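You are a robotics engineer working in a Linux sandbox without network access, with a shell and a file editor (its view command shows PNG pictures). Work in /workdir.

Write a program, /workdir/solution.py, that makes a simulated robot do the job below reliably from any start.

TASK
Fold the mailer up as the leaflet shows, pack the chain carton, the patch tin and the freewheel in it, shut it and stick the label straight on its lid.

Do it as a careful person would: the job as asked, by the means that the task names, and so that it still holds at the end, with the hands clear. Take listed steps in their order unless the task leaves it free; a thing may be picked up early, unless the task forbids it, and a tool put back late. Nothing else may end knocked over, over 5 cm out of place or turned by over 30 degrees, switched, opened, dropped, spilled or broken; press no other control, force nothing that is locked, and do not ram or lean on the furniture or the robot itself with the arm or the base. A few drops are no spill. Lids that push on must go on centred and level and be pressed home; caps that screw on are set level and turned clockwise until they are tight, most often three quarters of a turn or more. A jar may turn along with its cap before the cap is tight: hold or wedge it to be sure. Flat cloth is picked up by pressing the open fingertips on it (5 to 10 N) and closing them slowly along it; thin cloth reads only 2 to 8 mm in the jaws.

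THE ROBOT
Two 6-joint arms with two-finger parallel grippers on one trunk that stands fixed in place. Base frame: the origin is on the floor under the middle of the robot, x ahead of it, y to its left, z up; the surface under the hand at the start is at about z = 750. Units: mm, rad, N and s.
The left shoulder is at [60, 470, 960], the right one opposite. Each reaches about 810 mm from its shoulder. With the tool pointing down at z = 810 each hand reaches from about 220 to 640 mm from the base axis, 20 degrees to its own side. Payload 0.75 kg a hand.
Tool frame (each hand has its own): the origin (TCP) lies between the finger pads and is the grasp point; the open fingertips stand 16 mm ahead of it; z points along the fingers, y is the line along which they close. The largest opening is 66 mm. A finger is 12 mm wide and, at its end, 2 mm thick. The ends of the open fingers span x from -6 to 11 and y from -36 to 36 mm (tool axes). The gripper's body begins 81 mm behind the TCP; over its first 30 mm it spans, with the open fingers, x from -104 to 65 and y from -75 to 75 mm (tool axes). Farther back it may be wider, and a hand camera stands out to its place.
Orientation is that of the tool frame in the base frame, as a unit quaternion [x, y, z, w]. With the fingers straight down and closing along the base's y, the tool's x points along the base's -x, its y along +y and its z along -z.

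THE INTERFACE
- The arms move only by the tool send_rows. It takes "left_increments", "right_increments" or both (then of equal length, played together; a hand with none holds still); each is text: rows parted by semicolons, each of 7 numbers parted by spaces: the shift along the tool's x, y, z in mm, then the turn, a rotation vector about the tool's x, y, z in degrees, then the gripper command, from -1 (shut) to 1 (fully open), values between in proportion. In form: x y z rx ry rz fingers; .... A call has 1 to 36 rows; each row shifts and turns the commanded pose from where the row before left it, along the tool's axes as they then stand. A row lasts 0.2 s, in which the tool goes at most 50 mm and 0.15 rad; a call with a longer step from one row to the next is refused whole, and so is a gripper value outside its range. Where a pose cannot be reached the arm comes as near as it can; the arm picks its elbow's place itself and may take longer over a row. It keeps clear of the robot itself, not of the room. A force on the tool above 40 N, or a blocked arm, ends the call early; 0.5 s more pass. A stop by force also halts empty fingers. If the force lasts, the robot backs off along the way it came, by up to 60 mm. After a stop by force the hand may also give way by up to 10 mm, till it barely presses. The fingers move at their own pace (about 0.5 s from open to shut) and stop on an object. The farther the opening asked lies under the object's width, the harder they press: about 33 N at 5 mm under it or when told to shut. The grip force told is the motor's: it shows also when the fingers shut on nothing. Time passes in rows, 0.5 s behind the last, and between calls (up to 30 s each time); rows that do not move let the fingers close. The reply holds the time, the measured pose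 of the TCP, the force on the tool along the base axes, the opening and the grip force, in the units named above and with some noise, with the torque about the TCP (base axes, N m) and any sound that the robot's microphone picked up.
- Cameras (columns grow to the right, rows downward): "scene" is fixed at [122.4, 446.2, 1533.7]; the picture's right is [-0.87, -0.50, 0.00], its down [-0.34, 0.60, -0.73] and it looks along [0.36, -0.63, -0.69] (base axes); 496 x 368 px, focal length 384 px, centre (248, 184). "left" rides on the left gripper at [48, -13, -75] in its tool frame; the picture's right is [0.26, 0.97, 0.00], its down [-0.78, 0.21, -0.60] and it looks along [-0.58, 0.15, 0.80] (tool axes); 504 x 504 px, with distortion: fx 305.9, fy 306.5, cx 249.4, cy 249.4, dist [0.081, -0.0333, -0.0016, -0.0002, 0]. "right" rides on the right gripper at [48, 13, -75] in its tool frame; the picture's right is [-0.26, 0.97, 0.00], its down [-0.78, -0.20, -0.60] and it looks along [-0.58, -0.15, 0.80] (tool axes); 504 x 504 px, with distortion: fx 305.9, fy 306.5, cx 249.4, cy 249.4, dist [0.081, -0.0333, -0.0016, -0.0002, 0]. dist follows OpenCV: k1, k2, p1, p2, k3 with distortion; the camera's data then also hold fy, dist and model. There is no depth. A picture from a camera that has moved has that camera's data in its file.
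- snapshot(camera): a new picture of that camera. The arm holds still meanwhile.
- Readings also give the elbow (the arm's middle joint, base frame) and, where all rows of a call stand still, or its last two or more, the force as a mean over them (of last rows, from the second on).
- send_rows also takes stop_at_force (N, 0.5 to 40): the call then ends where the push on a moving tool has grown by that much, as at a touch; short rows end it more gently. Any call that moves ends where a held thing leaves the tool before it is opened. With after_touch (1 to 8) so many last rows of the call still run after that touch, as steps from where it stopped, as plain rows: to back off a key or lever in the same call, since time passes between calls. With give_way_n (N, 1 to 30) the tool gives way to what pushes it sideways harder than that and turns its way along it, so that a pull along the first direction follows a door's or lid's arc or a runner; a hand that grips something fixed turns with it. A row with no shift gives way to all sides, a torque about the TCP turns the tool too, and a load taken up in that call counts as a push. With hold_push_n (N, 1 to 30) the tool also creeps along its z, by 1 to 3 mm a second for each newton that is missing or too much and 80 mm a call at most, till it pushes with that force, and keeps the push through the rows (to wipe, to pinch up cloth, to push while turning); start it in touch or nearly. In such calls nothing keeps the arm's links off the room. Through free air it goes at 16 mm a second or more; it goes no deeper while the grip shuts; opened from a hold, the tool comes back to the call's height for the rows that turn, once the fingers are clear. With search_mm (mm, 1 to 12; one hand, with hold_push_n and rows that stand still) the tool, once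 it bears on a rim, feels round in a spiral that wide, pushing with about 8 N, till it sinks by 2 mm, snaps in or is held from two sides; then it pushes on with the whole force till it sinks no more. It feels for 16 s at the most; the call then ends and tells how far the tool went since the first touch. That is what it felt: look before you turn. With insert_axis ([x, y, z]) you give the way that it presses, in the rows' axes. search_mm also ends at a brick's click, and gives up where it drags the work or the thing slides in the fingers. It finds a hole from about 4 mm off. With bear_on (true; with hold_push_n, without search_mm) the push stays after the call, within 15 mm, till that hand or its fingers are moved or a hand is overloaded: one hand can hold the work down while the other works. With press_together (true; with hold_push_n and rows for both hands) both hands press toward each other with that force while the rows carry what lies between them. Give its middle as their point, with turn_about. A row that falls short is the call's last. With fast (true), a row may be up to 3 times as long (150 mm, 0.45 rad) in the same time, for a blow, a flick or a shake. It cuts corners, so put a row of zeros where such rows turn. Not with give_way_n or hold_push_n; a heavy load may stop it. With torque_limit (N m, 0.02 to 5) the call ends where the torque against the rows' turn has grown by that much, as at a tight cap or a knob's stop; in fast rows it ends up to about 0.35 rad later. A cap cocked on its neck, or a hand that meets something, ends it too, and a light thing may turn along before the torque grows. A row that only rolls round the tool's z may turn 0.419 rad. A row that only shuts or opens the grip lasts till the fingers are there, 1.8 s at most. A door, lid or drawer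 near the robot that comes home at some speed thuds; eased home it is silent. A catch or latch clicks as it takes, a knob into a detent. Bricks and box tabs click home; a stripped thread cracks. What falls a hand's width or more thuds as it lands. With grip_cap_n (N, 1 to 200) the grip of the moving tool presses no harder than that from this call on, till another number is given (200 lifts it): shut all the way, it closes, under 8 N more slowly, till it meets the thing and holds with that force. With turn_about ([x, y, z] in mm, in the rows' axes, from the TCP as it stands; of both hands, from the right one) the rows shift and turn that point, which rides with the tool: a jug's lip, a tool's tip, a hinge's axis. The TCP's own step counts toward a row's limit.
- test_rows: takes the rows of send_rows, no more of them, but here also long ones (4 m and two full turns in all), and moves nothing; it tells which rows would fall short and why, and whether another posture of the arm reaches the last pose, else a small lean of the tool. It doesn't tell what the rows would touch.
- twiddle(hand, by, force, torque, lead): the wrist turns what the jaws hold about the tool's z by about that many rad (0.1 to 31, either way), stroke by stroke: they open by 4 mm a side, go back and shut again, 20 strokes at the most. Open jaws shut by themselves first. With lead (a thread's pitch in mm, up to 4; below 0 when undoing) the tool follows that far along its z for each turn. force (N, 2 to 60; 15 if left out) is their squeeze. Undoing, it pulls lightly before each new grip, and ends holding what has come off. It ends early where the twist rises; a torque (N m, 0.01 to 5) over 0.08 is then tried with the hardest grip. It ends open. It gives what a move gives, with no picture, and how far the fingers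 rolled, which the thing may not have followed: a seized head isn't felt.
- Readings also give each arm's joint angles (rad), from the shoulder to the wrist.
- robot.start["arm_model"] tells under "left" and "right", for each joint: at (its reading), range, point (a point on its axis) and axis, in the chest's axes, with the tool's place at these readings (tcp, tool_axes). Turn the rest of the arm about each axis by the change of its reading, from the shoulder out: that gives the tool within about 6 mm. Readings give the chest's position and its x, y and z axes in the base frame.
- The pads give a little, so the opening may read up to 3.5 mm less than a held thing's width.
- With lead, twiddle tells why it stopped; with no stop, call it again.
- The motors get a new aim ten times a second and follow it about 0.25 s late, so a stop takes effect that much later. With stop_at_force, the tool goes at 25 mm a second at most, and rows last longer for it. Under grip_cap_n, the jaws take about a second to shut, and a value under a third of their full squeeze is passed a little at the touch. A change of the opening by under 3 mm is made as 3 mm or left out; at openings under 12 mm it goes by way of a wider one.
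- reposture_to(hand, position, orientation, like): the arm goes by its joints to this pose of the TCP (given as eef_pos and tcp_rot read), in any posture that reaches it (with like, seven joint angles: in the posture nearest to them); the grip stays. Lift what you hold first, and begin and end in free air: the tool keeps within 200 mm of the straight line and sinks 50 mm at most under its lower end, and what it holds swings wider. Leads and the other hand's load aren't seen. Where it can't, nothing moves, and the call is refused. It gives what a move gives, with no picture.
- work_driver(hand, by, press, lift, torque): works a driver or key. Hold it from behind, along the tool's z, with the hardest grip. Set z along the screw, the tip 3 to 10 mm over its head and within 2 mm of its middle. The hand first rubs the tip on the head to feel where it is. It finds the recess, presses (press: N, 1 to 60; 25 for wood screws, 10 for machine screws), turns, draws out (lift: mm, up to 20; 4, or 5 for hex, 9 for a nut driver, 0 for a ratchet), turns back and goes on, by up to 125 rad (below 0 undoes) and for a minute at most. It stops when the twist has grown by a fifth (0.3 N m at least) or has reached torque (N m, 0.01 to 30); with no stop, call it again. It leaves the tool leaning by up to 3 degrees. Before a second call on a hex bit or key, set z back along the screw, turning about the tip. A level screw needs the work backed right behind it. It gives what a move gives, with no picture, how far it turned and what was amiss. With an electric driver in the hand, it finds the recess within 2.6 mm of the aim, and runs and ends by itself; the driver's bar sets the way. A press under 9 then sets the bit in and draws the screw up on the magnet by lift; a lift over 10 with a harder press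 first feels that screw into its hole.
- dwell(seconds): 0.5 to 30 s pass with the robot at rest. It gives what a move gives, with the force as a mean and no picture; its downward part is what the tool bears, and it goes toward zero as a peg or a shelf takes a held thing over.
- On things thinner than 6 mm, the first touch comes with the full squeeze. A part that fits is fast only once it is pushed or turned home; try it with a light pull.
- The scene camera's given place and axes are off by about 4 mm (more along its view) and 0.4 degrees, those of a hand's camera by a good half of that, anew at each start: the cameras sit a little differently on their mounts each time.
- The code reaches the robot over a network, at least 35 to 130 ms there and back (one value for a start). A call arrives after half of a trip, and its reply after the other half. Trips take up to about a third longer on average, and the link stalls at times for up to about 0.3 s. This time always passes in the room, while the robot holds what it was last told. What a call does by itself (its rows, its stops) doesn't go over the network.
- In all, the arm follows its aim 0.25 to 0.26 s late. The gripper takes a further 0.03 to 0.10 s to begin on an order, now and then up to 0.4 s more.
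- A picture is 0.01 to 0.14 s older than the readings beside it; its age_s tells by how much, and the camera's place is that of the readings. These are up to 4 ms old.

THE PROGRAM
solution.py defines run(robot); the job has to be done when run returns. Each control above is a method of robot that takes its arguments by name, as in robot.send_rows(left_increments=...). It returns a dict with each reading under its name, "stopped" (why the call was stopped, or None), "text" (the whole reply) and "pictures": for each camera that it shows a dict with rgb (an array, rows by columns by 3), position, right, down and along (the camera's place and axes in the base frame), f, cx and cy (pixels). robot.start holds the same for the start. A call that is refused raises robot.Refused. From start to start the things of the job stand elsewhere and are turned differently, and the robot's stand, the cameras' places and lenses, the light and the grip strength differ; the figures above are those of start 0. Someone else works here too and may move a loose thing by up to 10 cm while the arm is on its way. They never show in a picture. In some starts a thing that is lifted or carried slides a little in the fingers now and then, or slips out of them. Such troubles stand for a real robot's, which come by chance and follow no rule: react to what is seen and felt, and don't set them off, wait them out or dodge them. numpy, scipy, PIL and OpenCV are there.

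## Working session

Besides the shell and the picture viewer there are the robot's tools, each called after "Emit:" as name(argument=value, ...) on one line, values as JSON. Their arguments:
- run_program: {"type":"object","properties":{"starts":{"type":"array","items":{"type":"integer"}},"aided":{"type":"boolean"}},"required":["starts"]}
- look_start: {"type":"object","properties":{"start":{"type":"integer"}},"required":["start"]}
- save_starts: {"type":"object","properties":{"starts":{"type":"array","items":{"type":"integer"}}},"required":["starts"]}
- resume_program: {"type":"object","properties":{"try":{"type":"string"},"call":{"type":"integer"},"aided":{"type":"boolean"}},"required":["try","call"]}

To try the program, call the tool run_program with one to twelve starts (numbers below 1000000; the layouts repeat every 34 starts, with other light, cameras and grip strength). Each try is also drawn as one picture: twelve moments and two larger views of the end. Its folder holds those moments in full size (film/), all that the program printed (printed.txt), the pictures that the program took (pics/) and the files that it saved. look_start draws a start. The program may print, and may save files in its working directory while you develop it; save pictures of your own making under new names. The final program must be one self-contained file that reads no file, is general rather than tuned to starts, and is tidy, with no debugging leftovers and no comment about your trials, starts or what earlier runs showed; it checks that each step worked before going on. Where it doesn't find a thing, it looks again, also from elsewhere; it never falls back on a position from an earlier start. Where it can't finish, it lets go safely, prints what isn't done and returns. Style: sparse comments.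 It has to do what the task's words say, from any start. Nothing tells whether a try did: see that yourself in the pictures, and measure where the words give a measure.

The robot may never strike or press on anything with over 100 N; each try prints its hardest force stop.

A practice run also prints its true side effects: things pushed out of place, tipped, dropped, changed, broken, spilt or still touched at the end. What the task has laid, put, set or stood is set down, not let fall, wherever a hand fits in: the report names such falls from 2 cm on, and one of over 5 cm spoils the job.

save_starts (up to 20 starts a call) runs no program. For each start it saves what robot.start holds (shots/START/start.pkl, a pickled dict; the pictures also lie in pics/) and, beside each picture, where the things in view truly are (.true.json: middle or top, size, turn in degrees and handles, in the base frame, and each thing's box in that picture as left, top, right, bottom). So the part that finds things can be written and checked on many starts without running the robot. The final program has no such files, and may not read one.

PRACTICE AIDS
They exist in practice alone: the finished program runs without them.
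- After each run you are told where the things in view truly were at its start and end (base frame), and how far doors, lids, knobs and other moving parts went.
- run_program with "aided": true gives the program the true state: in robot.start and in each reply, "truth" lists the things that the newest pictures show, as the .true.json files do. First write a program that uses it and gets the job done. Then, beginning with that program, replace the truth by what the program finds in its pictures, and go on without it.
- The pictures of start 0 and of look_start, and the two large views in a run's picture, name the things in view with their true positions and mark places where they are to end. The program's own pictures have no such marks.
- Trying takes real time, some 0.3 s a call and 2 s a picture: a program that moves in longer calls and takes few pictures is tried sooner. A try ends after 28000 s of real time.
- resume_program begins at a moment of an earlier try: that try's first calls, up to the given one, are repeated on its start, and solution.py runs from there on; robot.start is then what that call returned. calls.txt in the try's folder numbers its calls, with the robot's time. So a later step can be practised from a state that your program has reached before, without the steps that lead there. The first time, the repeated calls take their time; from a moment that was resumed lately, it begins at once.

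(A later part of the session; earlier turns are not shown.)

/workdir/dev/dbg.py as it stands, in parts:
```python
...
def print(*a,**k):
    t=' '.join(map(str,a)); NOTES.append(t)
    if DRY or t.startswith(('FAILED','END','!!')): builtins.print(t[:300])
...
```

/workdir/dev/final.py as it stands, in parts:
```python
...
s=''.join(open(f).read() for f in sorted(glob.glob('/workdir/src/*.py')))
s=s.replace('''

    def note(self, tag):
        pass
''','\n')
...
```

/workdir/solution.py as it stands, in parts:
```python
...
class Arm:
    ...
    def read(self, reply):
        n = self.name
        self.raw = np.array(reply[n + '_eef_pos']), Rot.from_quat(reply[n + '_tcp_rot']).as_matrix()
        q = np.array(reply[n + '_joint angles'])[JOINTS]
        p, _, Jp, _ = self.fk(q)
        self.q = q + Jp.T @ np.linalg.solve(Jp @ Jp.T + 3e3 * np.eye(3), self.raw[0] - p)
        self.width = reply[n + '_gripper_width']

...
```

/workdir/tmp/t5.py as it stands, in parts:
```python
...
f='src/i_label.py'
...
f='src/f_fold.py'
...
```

```bash
cd /workdir && grep -n "back_stop" src/*; cat src/g_lid.py; cat src/j_job.py
```

```text
src/f_fold.py:22:        self.box, self.folds, self.back_stop = None, dict.fromkeys(PANELS, 0.0), None
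src/f_fold.py:259:        self.back_stop = self.about_back(grip, 92 - wall)[0], R
src/f_fold.py:264:        self.do(-1, [PAUSE, PAUSE, (*self.back_stop, None, -20 * EZ)], 4, rest=3, cap=16)
src/g_lid.py:114:        self.back_stop()
src/g_lid.py:123:    def back_stop(self):
src/g_lid.py:145:            self.back_stop()


class Closer(Folder):
    def on_panel(self, s, panel, u, v, n, folds):
        """A point n off a panel's inside, given on the flat blank, and the panel's axes."""
        t, R = panel_frames(self.box, {**self.folds, **folds})[panel]
        return t + R @ vec(s * u, v, CARD / 2 + n), R

    def side_grip(self, s, panel, u, v, flip, folds, n=0):
        """Fingers from the side, closing across a panel. The right hand dips, to pass over the label feeder."""
        p, R = self.on_panel(s, panel, u, v, n, folds)
        dip = np.clip(36 * R[2, 1], 0, 18) * (s == 1)
        return p, R @ frame(-s * EX * cosd(dip) - EY * sind(dip), s * flip * EZ)

    def on_flap(self, s, **folds):
        return self.side_grip(s, 'flap', 66, 264, -1, folds)

    def pinch(self, s, grip, opening):
        p, R = grip
        self.reach(s, (p - 90 * R[:, 2], R, opening), 150)
        self.do(s, [(p - 25 * R[:, 2],)], 20)
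        self.do(s, [(p,), jaws(0)], 10, rest=4)
        self.note('pinch')
        self.check_pinch(s)

    def let_go(self, s, opening):
        p, R = self.arms[HAND[s]].aim
        self.do(s, [jaws(opening, 0 * EZ), PAUSE, PAUSE, (p - 25 * R[:, 2],)], 10)
        self.do(s, [(p - 90 * R[:, 2],)], 25)

    def stages(self, **folds):
        count = int(max(abs(a - self.folds[name]) for name, a in folds.items()) / 8) + 1
        stages = [{name: self.folds[name] + (a - self.folds[name]) * (i + 1) / count for name, a in folds.items()}
                  for i in range(count)]
        self.folds.update(folds)
        return stages

    def with_flap(self, s, **folds):
        """The stages of a fold, and for each the pose of the hand that keeps its present grip on the flap."""
        p, R = self.on_flap(s)
        off, stages = (self.arms[HAND[s]].aim[0] - p) @ R, self.stages(**folds)
        return stages, [(p + R @ off, R) for p, R in (self.on_flap(s, **x) for x in stages)]

    def guide_flap(self, s, **folds):
        self.do(s, self.with_flap(s, **folds)[1], 10, rest=1)
        self.note('guide')

    def bend_lid_back(self):
        """Make room over the tray for packing."""
        def grip(**folds):
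            return self.side_grip(-1, 'lid', 120, 190, 1, folds)

        self.steady_by_side(1)
        self.pinch(-1, grip(), 40)
        self.do(-1, [grip(**x) for x in self.stages(lid=-62)], 10)
        self.wait(6)
        self.do(-1, [grip(**x) for x in self.stages(lid=-30)], 10)
        self.let_go(-1, 30)
        self.free_side(1)
        self.sense(1, -1)
        if self.folds['lid'] > -12:
            raise Failed('the lid has sprung back')

    def behind_wing(self, s, angle, **folds):
        """The front finger's tip is on the outside of the wing."""
        u, n = 82 + 40 * cosd(angle) + 2 * sind(angle), 40 * sind(angle) - 2 * cosd(angle)
        R = self.side_grip(s, 'lid', 0, 0, 1, {'lid': -3})[1]
        return self.on_panel(s, 'lid', u, 187, n, folds)[0] - s * R[:, 1] * 31, R, 62

    def turn_wing(self, s, top):
        p, R, opening = self.behind_wing(s, -28)
        self.reach(s, (p - 60 * R[:, 2], R, opening), 150)
        self.do(s, [(p,)] + [self.behind_wing(s, a) for a in np.linspace(-10, top, 10)], 8, rest=1)
        self.note('wing')

    def crease_wing(self, s):
        self.turn_wing(s, 125)
        self.do(s, [(*self.side_grip(s, 'lid', 45, 187, 1, {}, n), w) for n, w in ((7, 38), (6, 16))], 4, rest=3)
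        self.note('wing')
        self.wait(12)
        self.do(s, [self.behind_wing(s, 125), self.behind_wing(s, 95)], 10)
        self.let_go(s, 62)
        self.folds[HAND[s] + ' wing'] = 96
        self.check(HAND[s] + ' wing', 78, s)

    def enter_wings(self):
        self.turn_wing(1, 100)
        self.folds['right wing'] = 100
        stages, way = self.with_flap(-1, lid=36, flap=80)
        self.move(5, rest=1, left=[(*pose, None, 0 * EZ) for pose in way],
                  right=[self.behind_wing(1, 100, **x) for x in stages])
        self.note('wings in')
        self.let_go(1, 62)
        self.folds.update({'left wing': 89, 'right wing': 89})
        self.check('right wing', 68, 1)

    def astride(self, **folds):
        """One fingertip on the lid and one on the flap, so that closing them bends the flap in."""
        a, b = (self.on_panel(1, panel, -12, v, -CARD / 2, folds)[0] for panel, v in (('lid', 195), ('flap', 266)))
        return (a + b) / 2, frame(np.cross(self.box.R[:, 0], b - a), b - a), np.linalg.norm(b - a)

    def on_lid(self, **folds):
        R = self.tool(1, 0, -8, 90)
        return self.on_panel(1, 'lid', -12, 195, -CARD / 2, folds)[0] + R[:, 1] * 30, R, 60

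    def tuck(self):
        self.guide_flap(-1, lid=50, flap=98)
        p, R, opening = self.astride(flap=92)
        self.reach(1, (p - 50 * R[:, 2], R, 66), 200)
        self.do(1, [(p,), jaws(opening)], 8, rest=2)
        self.note('astride')
        self.let_go(-1, 9)
        self.note('free')
        self.back_stop()
        self.do(1, [(*self.astride(**x), self.towards(1, 0, 3, 0)) for x in self.stages(lid=51, flap=120)], 3, rest=3)
        self.note('tuck')
        self.do(1, [self.astride(**x) for x in self.stages(lid=68)], 4, rest=1)
        self.note('tuck')
        self.folds['lid'] = 78
        self.do(1, [(*self.on_lid(), -3 * EZ)], 4, rest=1)
        self.note('tuck')

    def back_stop(self):
        """The left fingers stand behind the box, so that pushing on the flap doesn't slide it away."""
        R = self.tool(-1, 36, 16, 94)
        u = next((u for u in (12, 24, 36, 48) if self.arms['left'].posture(self.at(-1, u, 84, 47), R) is not None), 60)
        self.reach(-1, (self.at(-1, 130, 86, 50), R, 0), 100)
        self.do(-1, [(self.at(-1, u, 82, 47),)], 20)
        self.do(-1, [(self.at(-1, u, 64, 47), None, None, self.towards(1, 0, -3, 0))], 5, rest=1)
        self.note('free')

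    def shut(self):
        if self.folds['lid'] < 72:
            self.pinch(1, self.on_flap(1), 40)
            self.guide_flap(1, lid=8, flap=50)
            self.sense(-1)
            self.crease_wing(-1)
            self.pinch(-1, self.on_flap(-1), 24)
            self.let_go(1, 24)
            self.do(-1, [pushing(-5 * EZ)])
            self.sense(1)
            self.enter_wings()
            self.tuck()
        else:
            self.back_stop()
            p, R, opening = self.on_lid(lid=self.folds['lid'] - 12)
            self.reach(1, (p, R, opening), 150)
        self.do(1, [self.on_lid(**x) for x in self.stages(lid=90, flap=90)] + [pushing(-12 * EZ)], 5, rest=2)
        self.note('shut')
        self.do(-1, [(self.arms['left'].aim[0] + self.towards(-1, 24, 18, 13), None, None, 0 * EZ)], 12)
        self.wait(5)
        self.do(1, [EASE, self.on_lid(lid=50)], 10)
        views = self.check('lid', 85, 1, -1)
        self.folds.update({'left wing': 89, 'right wing': 89})
        for h, angle in product(HANDS, range(-15, 50, 4)):
            if self.advantage(views, {**self.folds, h + ' wing': angle}) > 14:
                raise Failed('a wing of the lid sticks out')


class Job(Labeller):
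    def __init__(self, robot):
        super().__init__(robot)
        self.spot, self.ready = None, False

    def gauge(self, views, guess, reach, turn):
        """Measure the flat blank from several postures, and with it how the arms' readings are off."""
        shots, place = [], None
        for h, postures in views.items():
            for q in postures:
                self.swing(**{h: [q]})
                found = measure_blank(self.look(h), *((place, 75, 14) if place else (guess, reach, turn)))
                if found:
                    shots.append(found[0])
                    place = place or found[1]
            self.swing(**{h: [PARK]})
        if min(sum(view.arm is arm for view, _, _ in shots) for arm in self.arms.values()) < 2:
            raise Failed('the flat mailer is not to be seen')
        self.box = calibrate(shots, place)
        for arm in self.arms.values():
            arm.settle()

    def find_blank(self, guess):
        for q in FIRST_VIEWS['right'][1::-1] + FIRST_VIEWS['right'][2:]:
            self.swing(right=[q])
            found = measure_blank(self.look('right'), guess, 120, 30)
            if found:
                self.box = locate(found[0])
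                return
        raise Failed('the flat mailer is not to be seen')

    def slide_blank(self, spot):
        """Slide the flat blank to a spot with a fingertip of each hand."""
        left = min(vec((-120, 85, 4), (-190, 0, 4), (-120, -85, 4)),
                   key=lambda p: self.from_shoulder(-1, self.box(p)) + 3 * max(290 - self.box(p)[0], 0) - p[1] / 2)
        miss = spot.xyt - self.box.xyt
        miss[:2] += 4 * unit(miss[:2])
        places = [Place(*(self.box.xyt + miss * f)) for f in np.linspace(0, 1, 6)]
        ways = {HAND[s]: [(at(p), self.leaning(s, at(p))) for at in places] for s, p in ((-1, left), (1, (115, 85, 4)))}
        self.hop(110, **{h: (way[0][0] + 20 * EZ, way[0][1], 0) for h, way in ways.items()})
        self.move(10, **{h: [way[0], pushing(-7 * EZ)] for h, way in ways.items()})
        self.move(10, 3, 1, **{h: way[1:] for h, way in ways.items()})
        self.go(25, **{h: [EASE, (w[-1][0] + 60 * EZ,), (w[-1][0] + 90 * EZ, None, 66)] for h, w in ways.items()})

    def lay_out(self):
        """Clear the table and draw the flat blank to the spot that both hands reach."""
        self.swing(left=[PARK], right=[PARK])
        if not self.box:
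            self.gauge(dict(reversed(FIRST_VIEWS.items())), Place(340, -150, -np.pi / 2), 160, 50)
        else:
            self.find_blank(self.box)
        feeder = self.find_label().flat(grid(np.linspace(-30, 100, 8), (-60, 60)).reshape(-1, 2))
        self.swing(right=[PARK])
        views = self.survey()
        back = room_behind(views, self.items.values())
        self.left_edge = table_end(views, np.arange(280, 600, 3), np.arange(200, 440, 3))
        x = min(back - 298, 348)
        y = (feeder[:, 1] + np.interp(feeder[:, 0] - x, (25, 90, 130), (335, 275, 200))).max()
        self.spot = Place(x, np.clip(y, -25, 10), -np.pi / 2)
        self.note('room %d %d %d spot %s' % (back, self.left_edge, self.wall, self.spot.origin))
        for _ in range(6):
            self.clear_table(self.spot)
            self.swing(left=[PARK], right=[PARK])
            miss = self.spot.xyt - self.box.xyt
            if -5 < miss[0] < 6 and abs(miss[1]) < 9 and abs(miss[2]) < np.radians(2.5):
                return self.gauge({h: CLOSE_VIEWS + (STAND_BY,) for h in HANDS}, self.box, 60, 12)
            self.slide_blank(self.spot)
            self.swing(left=[PARK], right=[PARK])
            self.find_blank(self.spot)
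            self.note('drawn')
        raise Failed('the flat mailer does not slide into place')

    def grasp_mailer(self):
        """Get a hold to slide the mailer by, as suits its state. Gives the hands that hold, and their way to let go."""
        if self.folds['lid'] > 72:
            for s in (-1, 1):
                self.hold(s, 70, -5, (35, 5, -118), LID + 2, 8)
        elif self.rolled[-1] and self.folds['lid'] > 12:
            self.hop(120, **{h: (self.at(s, 150, 6, 40), self.tool(s, 45, 6, 90), 50) for h, s in SIDE.items()})
            self.move(8, rest=1, **{h: [(self.at(s, 96, 0, 40),), pushing(self.towards(s, -7, 0, 0))]
                                    for h, s in SIDE.items()})
            return {h: self.spot.R @ vec(20 * s, 0, 0) for h, s in SIDE.items()}
        elif self.rolled[1]:
            self.hold_side(1, push=0)
            return {'right': 0 * EZ}
        else:
            for s in (-1, 1):
                raised = self.folds[HAND[s] + ' outer'] > 10
                self.hold(s, *(45, 4, (15, -15, 177)) if raised else (125, 0, (25, 0, -80)), push=8)
        return dict.fromkeys(HANDS, 12 * EZ)

    def centre(self):
        """Slide the mailer back to its spot if it has wandered."""
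        for _ in range(3):
            miss, leeway = self.box.xyt - self.spot.xyt, .6 if self.folds['lid'] > 72 else 1
            near = (max(-10, 322 - self.spot.xyt[0]) < miss[0] < 13 and abs(miss[1]) < 20 * leeway
                    and abs(miss[2]) < np.radians(6) * leeway)
            if near or self.label_pinch or self.label_laid:
                return
            self.back_off()
            releases, places = self.grasp_mailer(), course(self.box, self.spot)[1:]
            grips = {h: self.arms[h].aim for h in releases}
            self.move(10, 3, 1, **{h: [(at(self.box.local(p)), at.R @ self.box.R.T @ R) for at in places]
                                   for h, (p, R) in grips.items()})
            self.move(10, **{h: [EASE, (self.arms[h].aim[0] + away,)] for h, away in releases.items()})
            self.box = self.spot
            self.back_off()
            self.sense(1, -1)
            self.note('centred')

    def back_off(self):
        """Let go and draw the hands back along their fingers, the one that holds the mailer down last."""
        self.put_back()
        for h in sorted(HANDS, key=lambda h: h not in self.busy):
            arm, springy = self.arms[h], self.squeezed[SIDE[h]] and not self.rolled[SIDE[h]]
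            arm.opening = 0 if h == 'right' and self.label_pinch else 66 if springy else min(arm.width + 18, 66)
            step = -15 if arm.pose[0][2] < TABLE + 230 else 0
            shifts = [0] * 3 + [step] * (4 + springy) + [0]
            rows = '; '.join('0 0 %d 0 0 0 %.3f' % (z, arm.opening / 33 - 1) for z in shifts)
            for _ in range(3):
                self.update(self.robot.send_rows(**{h + '_increments': rows}, grip_cap_n=200))
                if not self.reply['stopped']:
                    break
            arm.settle()
        self.stand_by(*[-1] if self.label_pinch else [1, -1])

    def work(self, step, *args, loose=(), tries=4):
        """Do a step. After a mishap let go, look at what has become of things, and go on from there."""
        for attempt in range(tries):
            try:
                if attempt:
                    self.back_off()
                    self.look_again(loose, attempt)
                if self.ready:
                    self.centre()
                return step(*args)
            except Failed as trouble:
                self.note('!! %s %s: %s' % (step.__name__, args, trouble))
                if attempt == tries - 1:
                    raise
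                print('Trying again: %s.' % trouble)

    def look_again(self, loose, attempt):
        self.items = {}
        if self.ready:
            may_tip = self.folds['back'] and not self.rolled[1]
            tipped = [{'base': -a, 'back': a, 'lid': 0, 'flap': 0} for a in range(12, 57, 11) if may_tip]
            self.sense(*[-1] if self.label_pinch else [1, -1], loose=loose, doubt=True, guesses=tipped)
        if self.folds['base']:
            self.right_mailer(loose)
        elif self.rolled[-1] and self.folds['lid'] < -12 and len(self.packed) < len(ITEMS):
            self.look_inside()
        elif self.ready and not self.rolled[-1] and attempt > 1:
            self.clear_table(self.spot)

    def right_mailer(self, loose):
        """Let go with its back wall half bent, the mailer may tip onto its lid. Press it down by its flat side."""
        self.folds['base'] = 0
        self.reach(-1, (self.at(-1, 135, 12, 80), self.tool(-1, 25, 0, -80), 0), 150)
        self.do(-1, [(self.at(-1, 135, 12, 5),), pushing(-8 * EZ)], 4)
        self.sense(1, loose=loose, doubt=True)

    def fold(self):
        self.work(self.lay_out, tries=6)
        self.ready = True
        for s in (1, -1):
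            self.work(self.fold_back_ear, s, loose=[HAND[s] + ' back ear'])
        front = ['front', 'left front ear', 'right front ear']
        self.work(self.raise_front, loose=front)
        self.work(self.overfold_front, loose=front)
        for s in (-1, 1):
            self.work(self.fold_front_ear, s, loose=front)
        for s, roll in ((1, self.roll_right_side), (-1, self.roll_left_side)):
            self.work(self.lift_side, s, loose=[HAND[s] + ' outer', HAND[s] + ' inner'])
            self.clicks = 0
            self.work(roll, loose=[HAND[s] + ' outer'] + ['back', 'left back ear'] * (s == 1))

    def fill(self):
        self.spot = Place(350, *self.spot.xyt[1:])
        self.work(self.bend_lid_back)
        self.items = {}
        for name in ITEMS:
            self.work(self.pack, name, tries=7)

    def close(self):
        self.work(self.shut, loose=['left wing', 'right wing'])

    def label(self):
        self.spot = self.label_spot()
        self.work(self.stick_label)
        self.inspect_label()

    def give_up(self):
        with suppress(Exception):
            if self.label_pinch:
                self.return_label()
        self.label_pinch = None
        with suppress(Exception):
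            self.put_back()
        with suppress(Exception):
            self.back_off()


def run(robot):
    job = Job(robot)
    stages = {'folded': job.fold, 'packed': job.fill, 'shut': job.close, 'labelled': job.label}
    for name, stage in list(stages.items()):
        try:
            stage()
        except Exception as trouble:
            job.give_up()
            print('Stopped, as %s. Not done: the mailer is not %s.' % (trouble, ', not '.join(stages)))
            return
        del stages[name]
    print('The mailer is folded, packed, shut and labelled.')
```

```bash
cd /workdir && ls runs/136_start312 runs/136_start312/pics | head -120 | tr '\n' ' '; cat runs/136_start312/printed.txt; cat dev/dbg.py; cat dev/e48.py; cat dev/mk.py
```

```text
runs/136_start312: calls.txt film film.png pics printed.txt solution.py  runs/136_start312/pics: 000_left.json 000_left.png 000_right.json 000_right.png 000_scene.json 000_scene.png 003_right.json 003_right.png 006_right.json 006_right.png 009_right.json 009_right.png 011_right.json 011_right.png 015_left.json 015_left.png 018_left.json 018_left.png 020_left.json 020_left.png 023_left.json 023_left.png 027_right.json 027_right.png 033_left.json 033_left.png 036_left.json 036_left.png 038_left.json 038_left.png 041_left.json 041_left.png 043_left.json 043_left.png 057_left.json 057_left.png 059_left.json 059_left.png 074_left.json 074_left.png 077_left.json 077_left.png 079_left.json 079_left.png 089_right.json 089_right.png 099_right.json 099_right.png 103_left.json 103_left.png 105_left.json 105_left.png 108_left.json 108_left.png 110_left.json 110_left.png 113_left.json 113_left.png 115_left.json 115_left.png 119_right.json 119_right.png 121_right.json 121_right.png 123_right.json 123_right.png 126_right.json 126_right.png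 128_right.json 128_right.png 130_right.json 130_right.png 154_right.json 154_right.png 155_left.json 155_left.png 177_right.json 177_right.png 178_left.json 178_left.png 201_right.json 201_right.png 202_left.json 202_left.png 212_right.json 212_right.png 213_left.json 213_left.png 215_right.json 215_right.png 216_left.json 216_left.png 228_right.json 228_right.png 229_left.json 229_left.png 239_right.json 239_right.png 240_left.json 240_left.png 256_right.json 256_right.png 257_left.json 257_left.png 259_right.json 259_right.png 260_left.json 260_left.png 263_right.json 263_right.png 264_left.json Trying again: the right outer has sprung back.
Trying again: the right outer has sprung back.
Trying again: the right outer has sprung back.
Stopped, as the right outer has sprung back. Not done: the mailer is not folded, not packed, not shut, not labelled.


import pickle, base64, copy, re
CHECK=False
np.set_printoptions(suppress=True, precision=1, linewidth=220)
RESUME=None
import builtins
NOTES=[]
def print(*a,**k):
    t=' '.join(map(str,a)); NOTES.append(t)
    if DRY or t.startswith(('FAILED','END','!!')): builtins.print(t[:300])
DRY=False; QUIET=(); PEEK=()
def pk(v): return ('N',tuple(v)) if isinstance(v,Pinch) else ('P',v.xyt) if isinstance(v,Place) else {k:pk(x) for k,x in v.items()} if isinstance(v,dict) else v
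def unpk(v): return Pinch(*v[1]) if isinstance(v,tuple) and len(v)==2 and isinstance(v[0],str) and v[0]=='N' else Place(*v[1]) if isinstance(v,tuple) and len(v)==2 and isinstance(v[0],str) and v[0]=='P' else {k:unpk(x) for k,x in v.items()} if isinstance(v,dict) else v
class Log:
    def __init__(s, robot):
        s.r=robot; s.start=robot.start; s.Refused=robot.Refused; s.T={}; s.n=0; s.states={}; s.b=None; s.V={}; s.log=[]
        if RESUME:
            s.n=RESUME['n']; s.start=RESUME['start']; s.T=RESUME['T']
            for p in s.start['pictures'].values(): p.setdefault('rgb',np.full((504,504,3),40,np.uint8))
        s.see(robot.start); s.log.append((s.n,'start',{},robot.start))
    def see(s,r):
        for t in r.get('truth',[]): s.T[t['name']]=t
        s.fresh={t['name'] for t in r.get('truth',[])}
    def __getattr__(s, n):
        def f(**k):
            if n=='send_rows' and CHECK:
                t=s.r.test_rows(**{a:v for a,v in k.items() if a.endswith('increments')})['text']; s.n+=1
                if 'every row' not in t: print('!!',s.n+1,re.sub(r'(row \d+), [\d, ]*',r'\1.. ',t)[:170])
            r=getattr(s.r,n)(**k); s.n+=1; s.log.append((s.n,n,k,r if n=='snapshot' else {a:v for a,v in r.items() if a!='pictures'})); s.see(r); s.keep(); return r
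        return f
    def keep(s):
        if s.b: s.states[s.n]=copy.deepcopy(dict(arms={h:vars(a) for h,a in s.b.arms.items()},V=s.V,T=s.T,mem={k:pk(v) for k,v in vars(s.b).items() if k not in ('robot','reply','arms')}))
    def save(s):
        st=dict(s.start); st['pictures']={c:{k:v for k,v in p.items() if k!='rgb'} for c,p in st['pictures'].items()}
        open('notes.txt','w').write('\n'.join(NOTES)+'\n')
        pickle.dump(s.log,open('log.pkl','wb')); pickle.dump((st,s.states),open('states.pkl','wb'))
    def place(s):
        m=s.T['mailer']; return Place(m['centre'][0],m['centre'][1],np.radians(m['yaw']))
    def angles(s):
        ab=lambda n:''.join(w[0] for w in n.split()[1:]).upper()
        m=s.T['mailer']
        return '[%d %d %d y%d t%d] '%(*m['centre'],m['yaw'],m['tilt'])+' '.join('%s%d'%(ab(n),round(t['now'])) for n,t in sorted(s.T.items()) if 'now' in t and abs(t['now'])>1.5 and n in s.fresh)
def side(b,s='right'):
    T=b.robot.T; a=[T['mailer %s %s'%(s,x)]['now'] for x in ('outer wall','wall top','inner wall')]; c=np.cumsum(a)
    print('   tab u%.1f z%.1f'%(93.3+cosd(c)@[63,6.8,64.3],1.3+sind(c)@[63,6.8,64.3]))
def say(b,place,tag='',hands=HANDS):
    o='%d %s'%(b.robot.n,tag)
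    for h in hands:
        a=b.arms[h]; o+=' %s %s e%s F%s w%.0f'%(h[0],place.local(a.pose[0]),(a.pose[0]-a.aim[0])@place.R,np.round(np.array(b.reply[h+'_force'])@place.R).astype(int),a.width)
    print(o,b.robot.angles() if 'mailer' in b.robot.T else '',' '.join(l[:70] for l in b.reply['text'].split('\n') if not l.startswith(('left','right','chest','clock'))))
def guarded(f):
    def run(robot):
        raw=robot.start; robot=Log(robot); b=robot.b=Dev(robot)
        if RESUME:
            for h,a in b.arms.items(): vars(a).update({k:v for k,v in RESUME['arms'][h].items() if k!='eye'})
            robot.V=RESUME['V']; vars(b).update(unpk(RESUME.get('mem',{})))
            if 'left_eef_pos' in raw: b.update(raw)
        try: f(b,robot,robot.V)
        except Failed as e:
            import traceback; print('FAILED',robot.n,e,[f.name for f in traceback.extract_tb(e.__traceback__)][2:5])
        finally: print('END',robot.n,b.reply['clock'],robot.angles() if 'mailer' in robot.T else ''); robot.save()
    return run
NAMES={n:('mailer '+{'front':'front wall','back':'back wall','lid':'lid','flap':'tuck flap'}.get(n,n.replace('outer','outer wall').replace('inner','inner wall').replace('top','wall top').replace('wing','lid wing'))) for n in PANELS if n!='base'}
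AB={n:''.join(w[0] for w in n.split()).upper() if ' ' in n else {'front':'F','back':'B','lid':'LID','flap':'FLAP'}.get(n) for n in PANELS}
AB.update({h+' '+e+' ear':h[0].upper()+e[0].upper() for h in HANDS for e in ('front','back')})
class Dev(Job):
    last='left'
    def note(s,tag,hands=None):
        s.robot.keep()
        if tag.startswith('!!'): print('!!',s.robot.n,tag[3:230]); return
        if not DRY and (tag not in QUIET) and s.box:
            if tag in PEEK: s.look(s.last)
            say(s,s.box,tag,[h for h in HANDS if h==s.last] if hands is None else hands)
            if tag in ('squeezed','low','push') and 'mailer' in s.robot.T: side(s,s.last)
    def do(s,side,*a,**k):
        s.last=HAND[side]; Folder.do(s,side,*a,**k)
    def roll_side(s,x):
        if DRY: s.folds.update({HAND[x]+' '+n:0 for n in ('outer','top','inner')})
        Job.roll_side(s,x)
        if DRY: s.clicks=2
    def gauge(s,*a):
        Job.gauge(s,*a)
        if 'mailer' in s.robot.T:
            s.robot.V['d']=s.box.xyt-s.robot.place().xyt; print('cal',s.robot.V['d']*[1,1,57.3])
    def survey(s):
        v=Job.survey(s); print(s.robot.n,'survey',{n[:5]:(*p.xyt[:2].astype(int).tolist(),int(p.xyt[2]*57.3)) for n,p in s.items.items()}); return v
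    def sense(s,*sides,**k):
        if DRY:
            s.stand_by(*sides,height=k.get('height',150)); s.swing(**{HAND[x]:[SECOND_VIEW,STAND_BY] for x in sides}); return []
        prior=s.box.xyt,dict(s.folds); s.score=0; s.views=0
        try: return Job.sense(s,*sides,**k)
        finally:
            s.robot.V.setdefault('senses',[]).append((s.robot.n,s.views,*prior))
            o=''
            if 'mailer' in s.robot.T:
                s.look('scene'); e=(s.box.xyt-here(s).xyt)*[1,1,57.3]
                o='err %s '%e+' '.join('%s%+d'%(AB[n],s.folds[n]-s.robot.T[t]['now']) for n,t in NAMES.items() if t in s.robot.fresh and abs(s.folds[n]-s.robot.T[t]['now'])>5)
            s.note('== t%d v%d s%.2f %s |'%(s.reply['clock'],s.views,s.score,o),[])
def here(b):
    t=b.robot.place().xyt; return Place(*(t+b.robot.V.get('d',0)))
def item(b,n):
    t=b.robot.T[n]; return Place(*t['centre'][:2],np.radians(t['yaw']))
def inbox(b):
    for n in ITEMS:
        t=b.robot.T[n]; print('  ',n,b.box.local(vec(*t['centre'])),t['yaw']+90,t['tilt'],n in b.robot.fresh)
TRAY={'front':90,'back':90,**{h+' '+n:a for h in HANDS for n,a in (('outer',90),('top',86),('inner',94),('front ear',90),('back ear',90))}}
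QUIET=()
@guarded
def run(b,robot,V):
    b.fold()
    b.fill()
    b.close()
    b.label()
import sys,glob,pickle,base64,py_compile,zlib
# mk.py exp.py [run call]
s=''.join(open(f).read() for f in sorted(glob.glob('/workdir/src/*.py')))+open('/workdir/dev/dbg.py').read()
if len(sys.argv)>2:
    run=glob.glob('/workdir/runs/'+(sys.argv[2] if '_' in sys.argv[2] else '%03d_*'%int(sys.argv[2])))[0]; n=int(sys.argv[3])
    st,states=pickle.load(open(run+'/states.pkl','rb'))
    R=dict(states[n],n=n,start=st)
    s=s.replace('RESUME=None','import zlib\nRESUME=pickle.loads(zlib.decompress(base64.b64decode(%r)))'%base64.b64encode(zlib.compress(pickle.dumps(R))))
    print(run.split('/')[-1],n)
s+=open(sys.argv[1]).read()
open('/workdir/solution.py','w').write(s); py_compile.compile('/workdir/solution.py',doraise=True)
```

```bash
cd /workdir && sed -i 's/self\.back_stop\b/self.back_upright/g' src/f_fold.py && sed -i 's/back_stop/stand_behind/g' src/g_lid.py && sed -i 's/back_stop/back_upright/' dev/e71.py && cat >> dev/unused.py <<'E'

import ast as _a,collections as _c
_t=_a.parse(open('/workdir/solution.py').read())
_chain=('Bot','Folder','Closer','Packer','Labeller','Job')
_m=_c.Counter(f.name for c in _t.body if isinstance(c,_a.ClassDef) and c.name in _chain for f in c.body if isinstance(f,_a.FunctionDef))
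_at={n.attr for c in _t.body if isinstance(c,_a.ClassDef) and c.name in _chain for n in _a.walk(c) if isinstance(n,_a.Attribute) and isinstance(n.ctx,_a.Store) and isinstance(n.value,_a.Name) and n.value.id=='self'}
print('clash',_at&set(_m),'dups',[k for k,v in _m.items() if v>1],[c.name for c in _t.body if isinstance(c,_a.ClassDef)])
_g=_c.Counter(f.name for f in _t.body if isinstance(f,(_a.FunctionDef,_a.ClassDef)))+_c.Counter(n.id for s in _t.body if isinstance(s,_a.Assign) for t in s.targets for n in _a.walk(t) if isinstance(n,_a.Name) and isinstance(n.ctx,_a.Store))
print('global dups',[k for k,v in _g.items() if v>1])
E
python dev/final.py; python dev/unused.py; ls runs/136_start312/pics | grep png | tail -32 | tr '\n' ' '; sed -n 238,275p runs/136_start312/calls.txt | tr '\n' ';'
```

```text
2151 lines
clash set() dups ['__init__'] ['Failed', 'Arm', 'Place', 'View', 'Bot', 'Edges', 'Folder', 'Closer', 'Packer', 'Labeller', 'Job']
global dups []
300_right.png 301_left.png 308_right.png 309_left.png 311_right.png 312_left.png 316_left.png 318_left.png 320_left.png 331_right.png 332_left.png 334_right.png 335_left.png 339_right.png 340_left.png 342_right.png 343_left.png 349_right.png 350_left.png 352_right.png 353_left.png 357_left.png 359_left.png 361_left.png 372_right.png 373_left.png 375_right.png 376_left.png 380_right.png 381_left.png 383_right.png 384_left.png 238 666.0 s send_rows;239 667.7 s send_rows;240 674.1 s send_rows;241 681.0 s send_rows;242 685.5 s dwell;243 689.7 s send_rows;244 696.6 s send_rows;245 696.7 s snapshot;246 696.8 s snapshot;247 699.5 s send_rows;248 699.6 s snapshot;249 699.7 s snapshot;250 701.8 s send_rows;251 704.8 s send_rows;252 704.9 s snapshot;253 705.0 s snapshot;254 707.6 s send_rows;255 707.7 s snapshot;256 707.8 s snapshot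;257 709.9 s send_rows;258 713.3 s send_rows;259 715.5 s send_rows;260 717.3 s send_rows;261 718.9 s send_rows;262 719.0 s snapshot;263 719.1 s snapshot;264 722.2 s send_rows;265 722.2 s snapshot;266 722.3 s snapshot;267 724.4 s send_rows;268 728.1 s send_rows;269 734.3 s send_rows;270 734.4 s snapshot;271 739.8 s send_rows;272 739.9 s snapshot;273 741.7 s send_rows;274 741.8 s snapshot;275 746.9 s send_rows;
```

View /workdir/runs/136_start312/film.png

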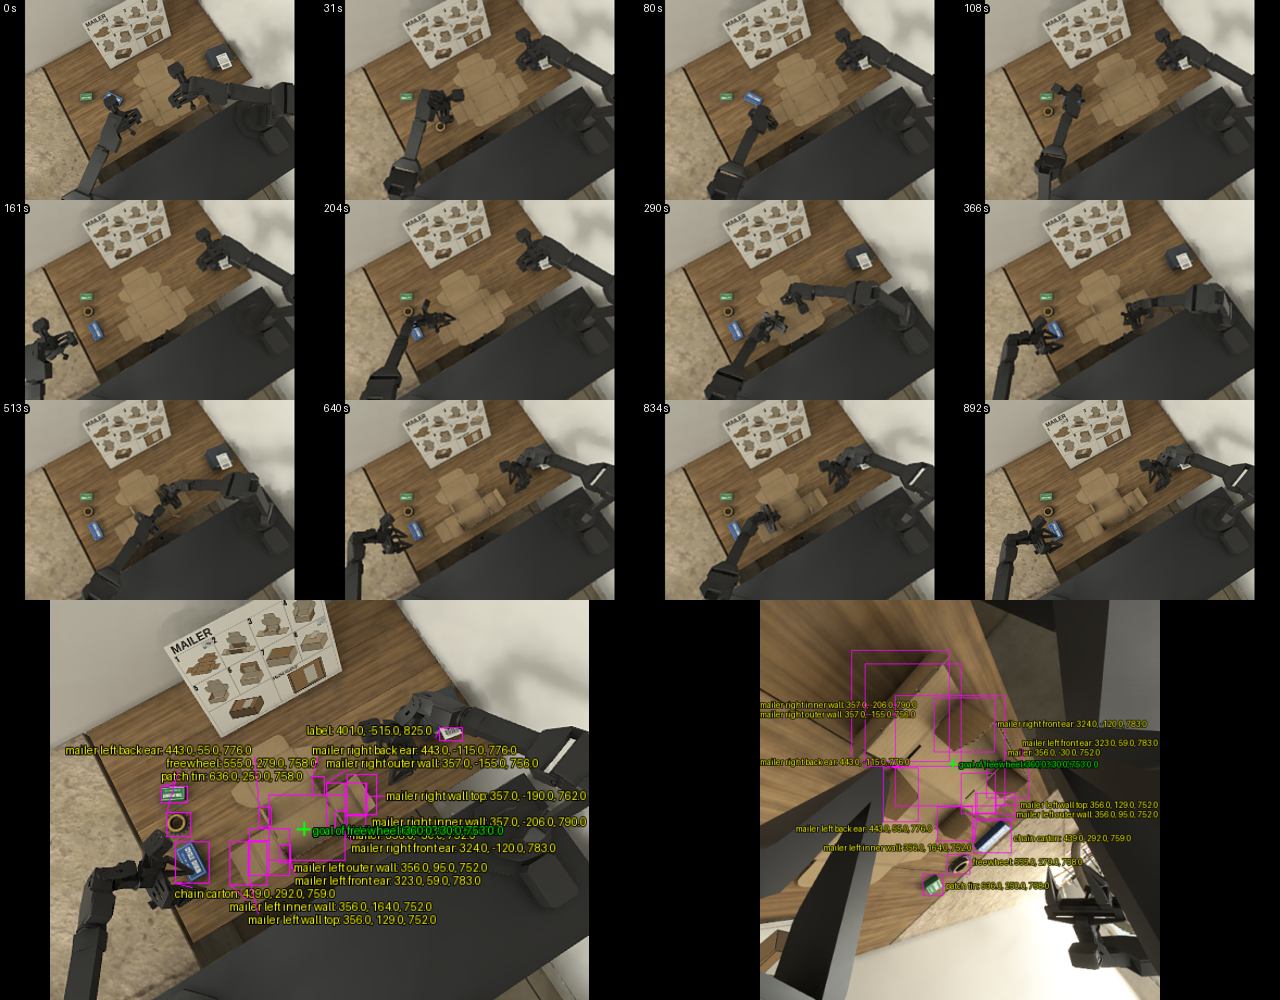

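```bash
cd /workdir && ls runs/136_start312/pics | grep png | sed -n 58,80p | tr '\n' ' '; python - <<'E'
import cv2,numpy as np
ims=[cv2.imread(f'runs/136_start312/pics/{n}.png') for n in ('239_right','256_right','259_right','263_right')]
im=np.hstack(ims); im=(255*(im/255.)**.75).astype(np.uint8)
cv2.imwrite('tmp/m.png',cv2.resize(im,None,fx=.7,fy=.7,interpolation=cv2.INTER_AREA))
E
grep -h -A7 " closed r \[2" runs/132_start26[4-8]/notes.txt | cut -c1-170 | head -60
```

```text
267_left.png 274_right.png 275_left.png 277_right.png 278_left.png 290_right.png 291_left.png 293_right.png 294_left.png 297_right.png 298_left.png 300_right.png 301_left.png 308_right.png 309_left.png 311_right.png 312_left.png 316_left.png 318_left.png 320_left.png 331_right.png 332_left.png 334_right.png 205 closed r [200.4 -14.8   4.7] e[4.8 0.2 1.4] F[15 -7 16] w56 [353 -27 751 y-90 t0] FW92 LBE102 LFE91 RFE90 
206 pried r [179.8 -14.2  49.8] e[0.9 0.8 1.5] F[ 9 -3 -2] w55 [353 -27 751 y-90 t0] FW92 LBE102 LFE91 RFE90 RIW31 RWT15 
208 side r [201.9 -15.4  17. ] e[-0.2 -0.4 -0.3] F[-2  1  4] w58 [353 -27 751 y-90 t0] FW92 LBE102 LFE91 RIW15 
209 swung r [130.2 -13.9 117. ] e[ 2.   1.1 -1.5] F[ 2 -2 -6] w58 [353 -27 751 y-90 t0] FW92 LBE102 LFE91 RFE90 RIW31 ROW41 RWT9 
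210 side r [ 65.  -12.7  62.2] e[ 8.6  4.  -2.8] F[18 -9  8] w60 [353 -27 751 y-90 t0] FW92 LBE102 LFE91 RFE110 RIW16 ROW91 
216 == t627 v2 s0.22 err [ 0.5 -1.  -0.8] RI-10 | [354 -28 752 y-90 t0] LBE102 LFE91 RBE102 RFE90 RIW16 ROW48 
220 pinched l [-98.5  97.8  36.7] e[-0.2  3.6  2.2] F[12 14  1] w2 [355 -28 751 y-91 t0] FW92 LBE76 RBE102 RFE90 RIW16 ROW48 
221 turned l [-99.6  59.5  53.8] e[-1.3  1.5  2.3] F[10  7 -3] w2 [355 -28 751 y-90 t0] FW92 LBE75 LFE91 RBE102 RFE90 ROW48 
--
208 closed r [202.9 -14.8   3.4] e[7.3 0.2 0.2] F[21 -8 16] w49 [363 -25 751 y-92 t0] FW88 LBE102 LFE91 RFE92 
209 pried r [178.7 -14.3  50.8] e[-0.2  0.7  2.5] F[ 7 -4 -1] w37 [365 -22 751 y-92 t0] FW88 LBE102 LFE91 RFE92 RIW-12 ROW56 RWT-49 
211 side r [202.3 -15.4  17.6] e[ 0.1 -0.4  0.3] F[-1  1  4] w58 [365 -22 751 y-92 t0] FW88 LBE102 LFE91 ROW23 RWT-25 
212 swung r [129.4 -14.8 117.7] e[ 1.2  0.2 -0.8] F[ 2 -2 -4] w58 [365 -22 751 y-92 t0] FW88 LBE102 LFE91 RFE92 RIW5 ROW60 RWT-6 
213 side r [ 63.7 -13.7  62.1] e[ 7.4  3.  -2.9] F[16 -6  5] w59 [365 -22 751 y-92 t0] FW88 LBE102 LFE91 RFE98 ROW91 RWT-17 
223 == t614 v4 s0.20 err [ 0.  -1.5 -0.3] RO-12 RT+20 | [365 -23 752 y-92 t0] LFE91 RBE102 RFE92 ROW48 RWT-17 
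227 pinched l [-98.8  93.3  29.7] e[-0.6 -0.9 -4.7] F[13 16  0] w2 [366 -22 751 y-93 t0] FW88 LBE76 RBE102 RFE88 ROW48 RWT-17 
228 turned l [-101.9   57.3   46.7] e[-3.6 -0.6 -4.8] F[ 8  9 -5] w2 [364 -21 751 y-91 t0] FW88 LBE75 LFE91 RBE102 RFE88 ROW48 RWT-17 
```

View /workdir/tmp/m.png

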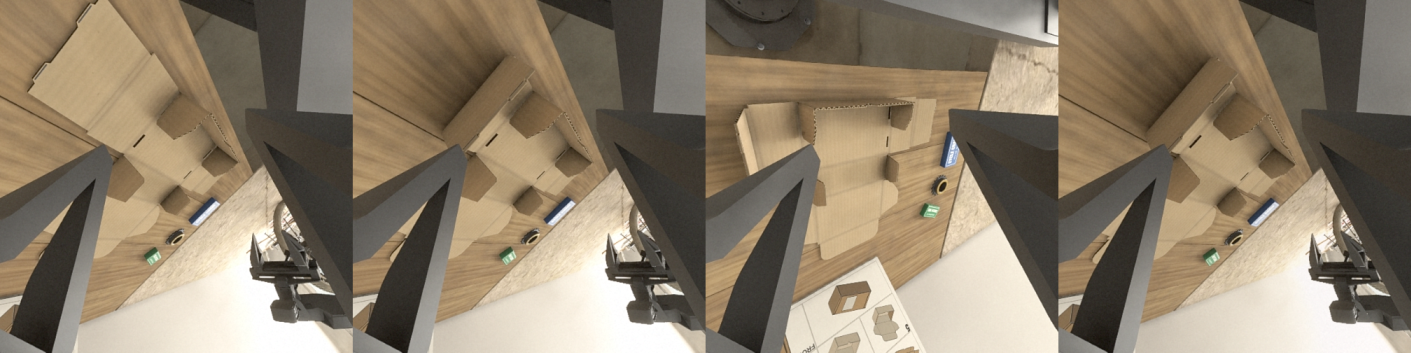

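```bash
cd /workdir && python dev/mk.py dev/e48.py && grep -h " swung [rl]" runs/12[13]_*/notes.txt runs/132_*/notes.txt | sed -E 's/.*swung (.) .* e(\[[^]]*\]).*t0\]/\1 \2/; s/ (FW|BW|[LR][BF]E|[LR]LW|L|TF)-?[0-9]+//g' | sort | awk '{printf "%s | ", $0} NR%3==0{print ""}'
```

```text
258 swung l [-129.6  -13.   116.3] e[-1.4  2.  -2.1] F[-7 -5  0] w58 [329 -25 753 y-88 t1] LIW30 LOW41 LWT9 RIW98 ROW90 RWT82  | 265 swung l [-130.3  -14.4  117. ] e[-2.1  0.6 -1.4] F[-8 -6  0] w58 [351 -35 752 y-89 t1] LIW29 LOW40 LWT13 RIW92 ROW90 RWT88  | 269 swung l [-130.3  -13.9  117.7] e[-2.1  1.1 -0.7] F[-7 -6  0] w58 [358 -39 752 y-90 t1] LIW20 LWT22 RIW94 ROW90 RWT86  | 
271 swung l [-129.1  -13.3  117.3] e[-0.9  1.7 -1.1] F[-6 -6  1] w58 [358 -35 753 y-92 t1] LIW15 LOW36 LWT29 RIW97 ROW90 RWT83 stops so far: 1, the hardest at 40 N | 274 swung l [-129.4  -14.2  118.6] e[-1.1  0.8  0.1] F[-7 -4  0] w58 [353 -27 752 y-88 t1] LIW33 LOW39 LWT11 RIW94 ROW90 RWT87  | 275 swung l [-129.4  -15.1  116.7] e[-1.2 -0.  -1.8] F[-7 -7  0] w58 [352 -23 752 y-89 t1] LIW9 LOW46 LWT12 RIW92 ROW90 RWT88  | 
293 swung l [-129.7  -13.4  117.2] e[-1.5  1.6 -1.2] F[-7 -6  0] w58 [362 -34 753 y-91 t1] LIW34 LOW37 LWT13 RIW93 ROW90 RWT88  | 300 swung l [-130.   -13.4  116.9] e[-1.8  1.7 -1.6] F[-8 -5  1] w58 [348 -33 752 y-84 t1] LIW34 LWT12 RIW99 ROW90 RWT81  | 305 swung l [-129.8  -14.1  118. ] e[-1.6  0.9 -0.4] F[-6 -7 -2] w58 [363 -27 753 y-93 t1] LIW13 LOW33 LWT32 RIW91 ROW90 RWT90  | 
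308 swung l [-130.1  -14.4  116.5] e[-1.9  0.6 -1.9] F[-7 -6  0] w58 [356 -30 752 y-90 t1] LIW32 LOW38 LWT12 RIW96 ROW90 RWT84  | 318 swung l [-129.   -13.6  118.4] e[-0.8  1.4 -0.1] F[-7 -5  0] w58 [359 -22 752 y-88 t1] LIW20 LWT25 RIW92 ROW90 RWT88  | l [-0.1  1.3 -0.6] LIW32 LOW42 LWT9 RIW90 ROW90 RWT91  | 
l [-0.1  1.6 -1. ] LIW23 LOW46 LWT9 RIW92 ROW90 RWT89  | l [-0.6  1.8 -0.2] LIW31 LOW38 LWT13 RIW95 ROW90 RWT85  | l [-0.9  0.7 -1.8] LIW26 LOW39 LWT16 RIW93 ROW90 RWT88  | 
l [-1.2  1.3 -2. ] LIW12 LOW42 LWT21 RIW88 ROW90 RWT92  | l [-1.2  1.9 -1.8] LIW32 LOW37 LWT12 RIW95 ROW90 RWT86  | l [-1.2  2.  -2.1] LIW34 LOW40 LWT10 RIW94 ROW90 RWT86  | 
l [-1.4  1.9 -2.2] LIW26 LOW41 LWT13 RIW96 ROW90 RWT84  | l [-1.6  1.1 -1.3] LIW11 LOW38 LWT28 RIW100 ROW90 RWT80  | l [-1.6 -0.6 -1.3] LIW9 LOW45 LWT16 RIW96 ROW90 RWT85  | 
l [-1.7 -1.6 -1.7] LIW32 LWT11 RIW99 ROW90 RWT82  | l [-1.9  1.2 -0.4] LIW25 LOW38 LWT16 RIW98 ROW90 RWT82  | l [-2.   0.9 -2.8] LIW15 LOW44 LWT16 RIW87 ROW90 RWT94  | 
l [-2.1  2.3 -1.2] LIW16 LOW38 LWT26 RIW97 ROW90 RWT83  | l [-2.4  0.2 -3.2] LIW19 LOW38 LWT24 RIW96 ROW90 RWT84  | l [-3.2  0.5 -2.8] LIW29 LOW41 LWT11 RIW91 ROW90 RWT90  | 
l [-3.6  3.2 -0.2] LIW19 LOW42 LWT16 RIW97 ROW90 RWT83  | l [-3.8 -0.3 -1.7] LIW14 LOW35 LWT28 RIW96 ROW90 RWT84  | l [-4.1  0.8 -2.5] LIW10 LWT25 RIW86 ROW90 RWT94  | 
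r [ 0.7  2.1 -0.3] RIW24 ROW45 RWT9  | r [ 1.   2.1 -1.8] ROW66 RWT-14  | r [ 1.1  0.6 -4. ] RIW31 ROW40 RWT9  | 
r [ 1.2  0.2 -0.8] RIW5 ROW60 RWT-6  | r [ 1.2  1.5 -1.8] RIW21 ROW46 RWT10  | r [ 1.2  1.9 -1.5] RIW18 ROW46 RWT12  | 
r [ 1.3  1.4 -0.6] RIW24 ROW44 RWT10  | r [ 1.4  0.2 -1.8] RIW23 ROW46 RWT9  | r [ 1.4  1.8 -0.9] RIW24 ROW46 RWT9  | 
r [ 1.5  1.4 -0. ] RIW25 ROW46 RWT8  | r [ 1.6  0.6 -2.1] RIW24 ROW45 RWT9  | r [ 1.6  1.2 -1.7] RIW23 ROW46 RWT8  | 
r [ 1.8  1.  -1.9] RIW22 ROW45 RWT10  | r [ 1.8  2.  -0.4] RIW40 ROW36 RWT10  | r [ 1.9  1.2 -2.6] RIW30 ROW42 RWT10  | 
r [ 2.   1.1 -1.5] RIW31 ROW41 RWT9  | r [ 2.   1.7 -0.9]  | r [ 2.  -0.3  0.2] RIW26 ROW44 RWT9  | 
r [ 2.1  0.9 -1.8] RIW5 ROW59 RWT-4  | r [ 2.1  1.3 -3.7] RIW5 ROW59 RWT-5  | r [ 2.1 -0.4 -3. ] RIW4 ROW58 RWT-2  | 
r [ 2.3  0.8 -1. ] RIW5 ROW60 RWT-6  | r [ 2.3  1.2 -0.9] RIW29 ROW44 RWT9  | r [ 2.3  1.3 -0.9] RIW34 ROW40 RWT9  | 
r [ 2.3 -0.2 -3.6] RIW18 ROW47 RWT9  | r [ 2.5  0.7 -2.3] RIW27 ROW42 RWT12  | r [ 2.5  1.2 -2. ] RIW18 ROW46 RWT12 stops so far: 1, the hardest at 40 N | 
r [ 3.   0.6 -0.3] RIW32 ROW39 RWT10  | r [ 3.2  1.4 -1.8] RIW21 ROW46 RWT9  | r [ 3.2  2.2 -0.9] RIW22 ROW44 RWT11  | 
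r [ 3.6  2.1 -0.9] RIW17 ROW44 RWT14  | r [-0.1  1.2 -3.8] RIW22 ROW45 RWT11  | r [0.6 0.9 0.7] RIW5 ROW61 RWT-6  | 
r [0.8 2.2 0.1] RIW24 ROW46 RWT8  | r [1.  2.2 0.6] RIW23 ROW45 RWT10  | r [1.4 0.3 0.2] RIW32 ROW40 RWT10  | 
r [2.2 1.1 2.5] ROW66 RWT-13  | 
```

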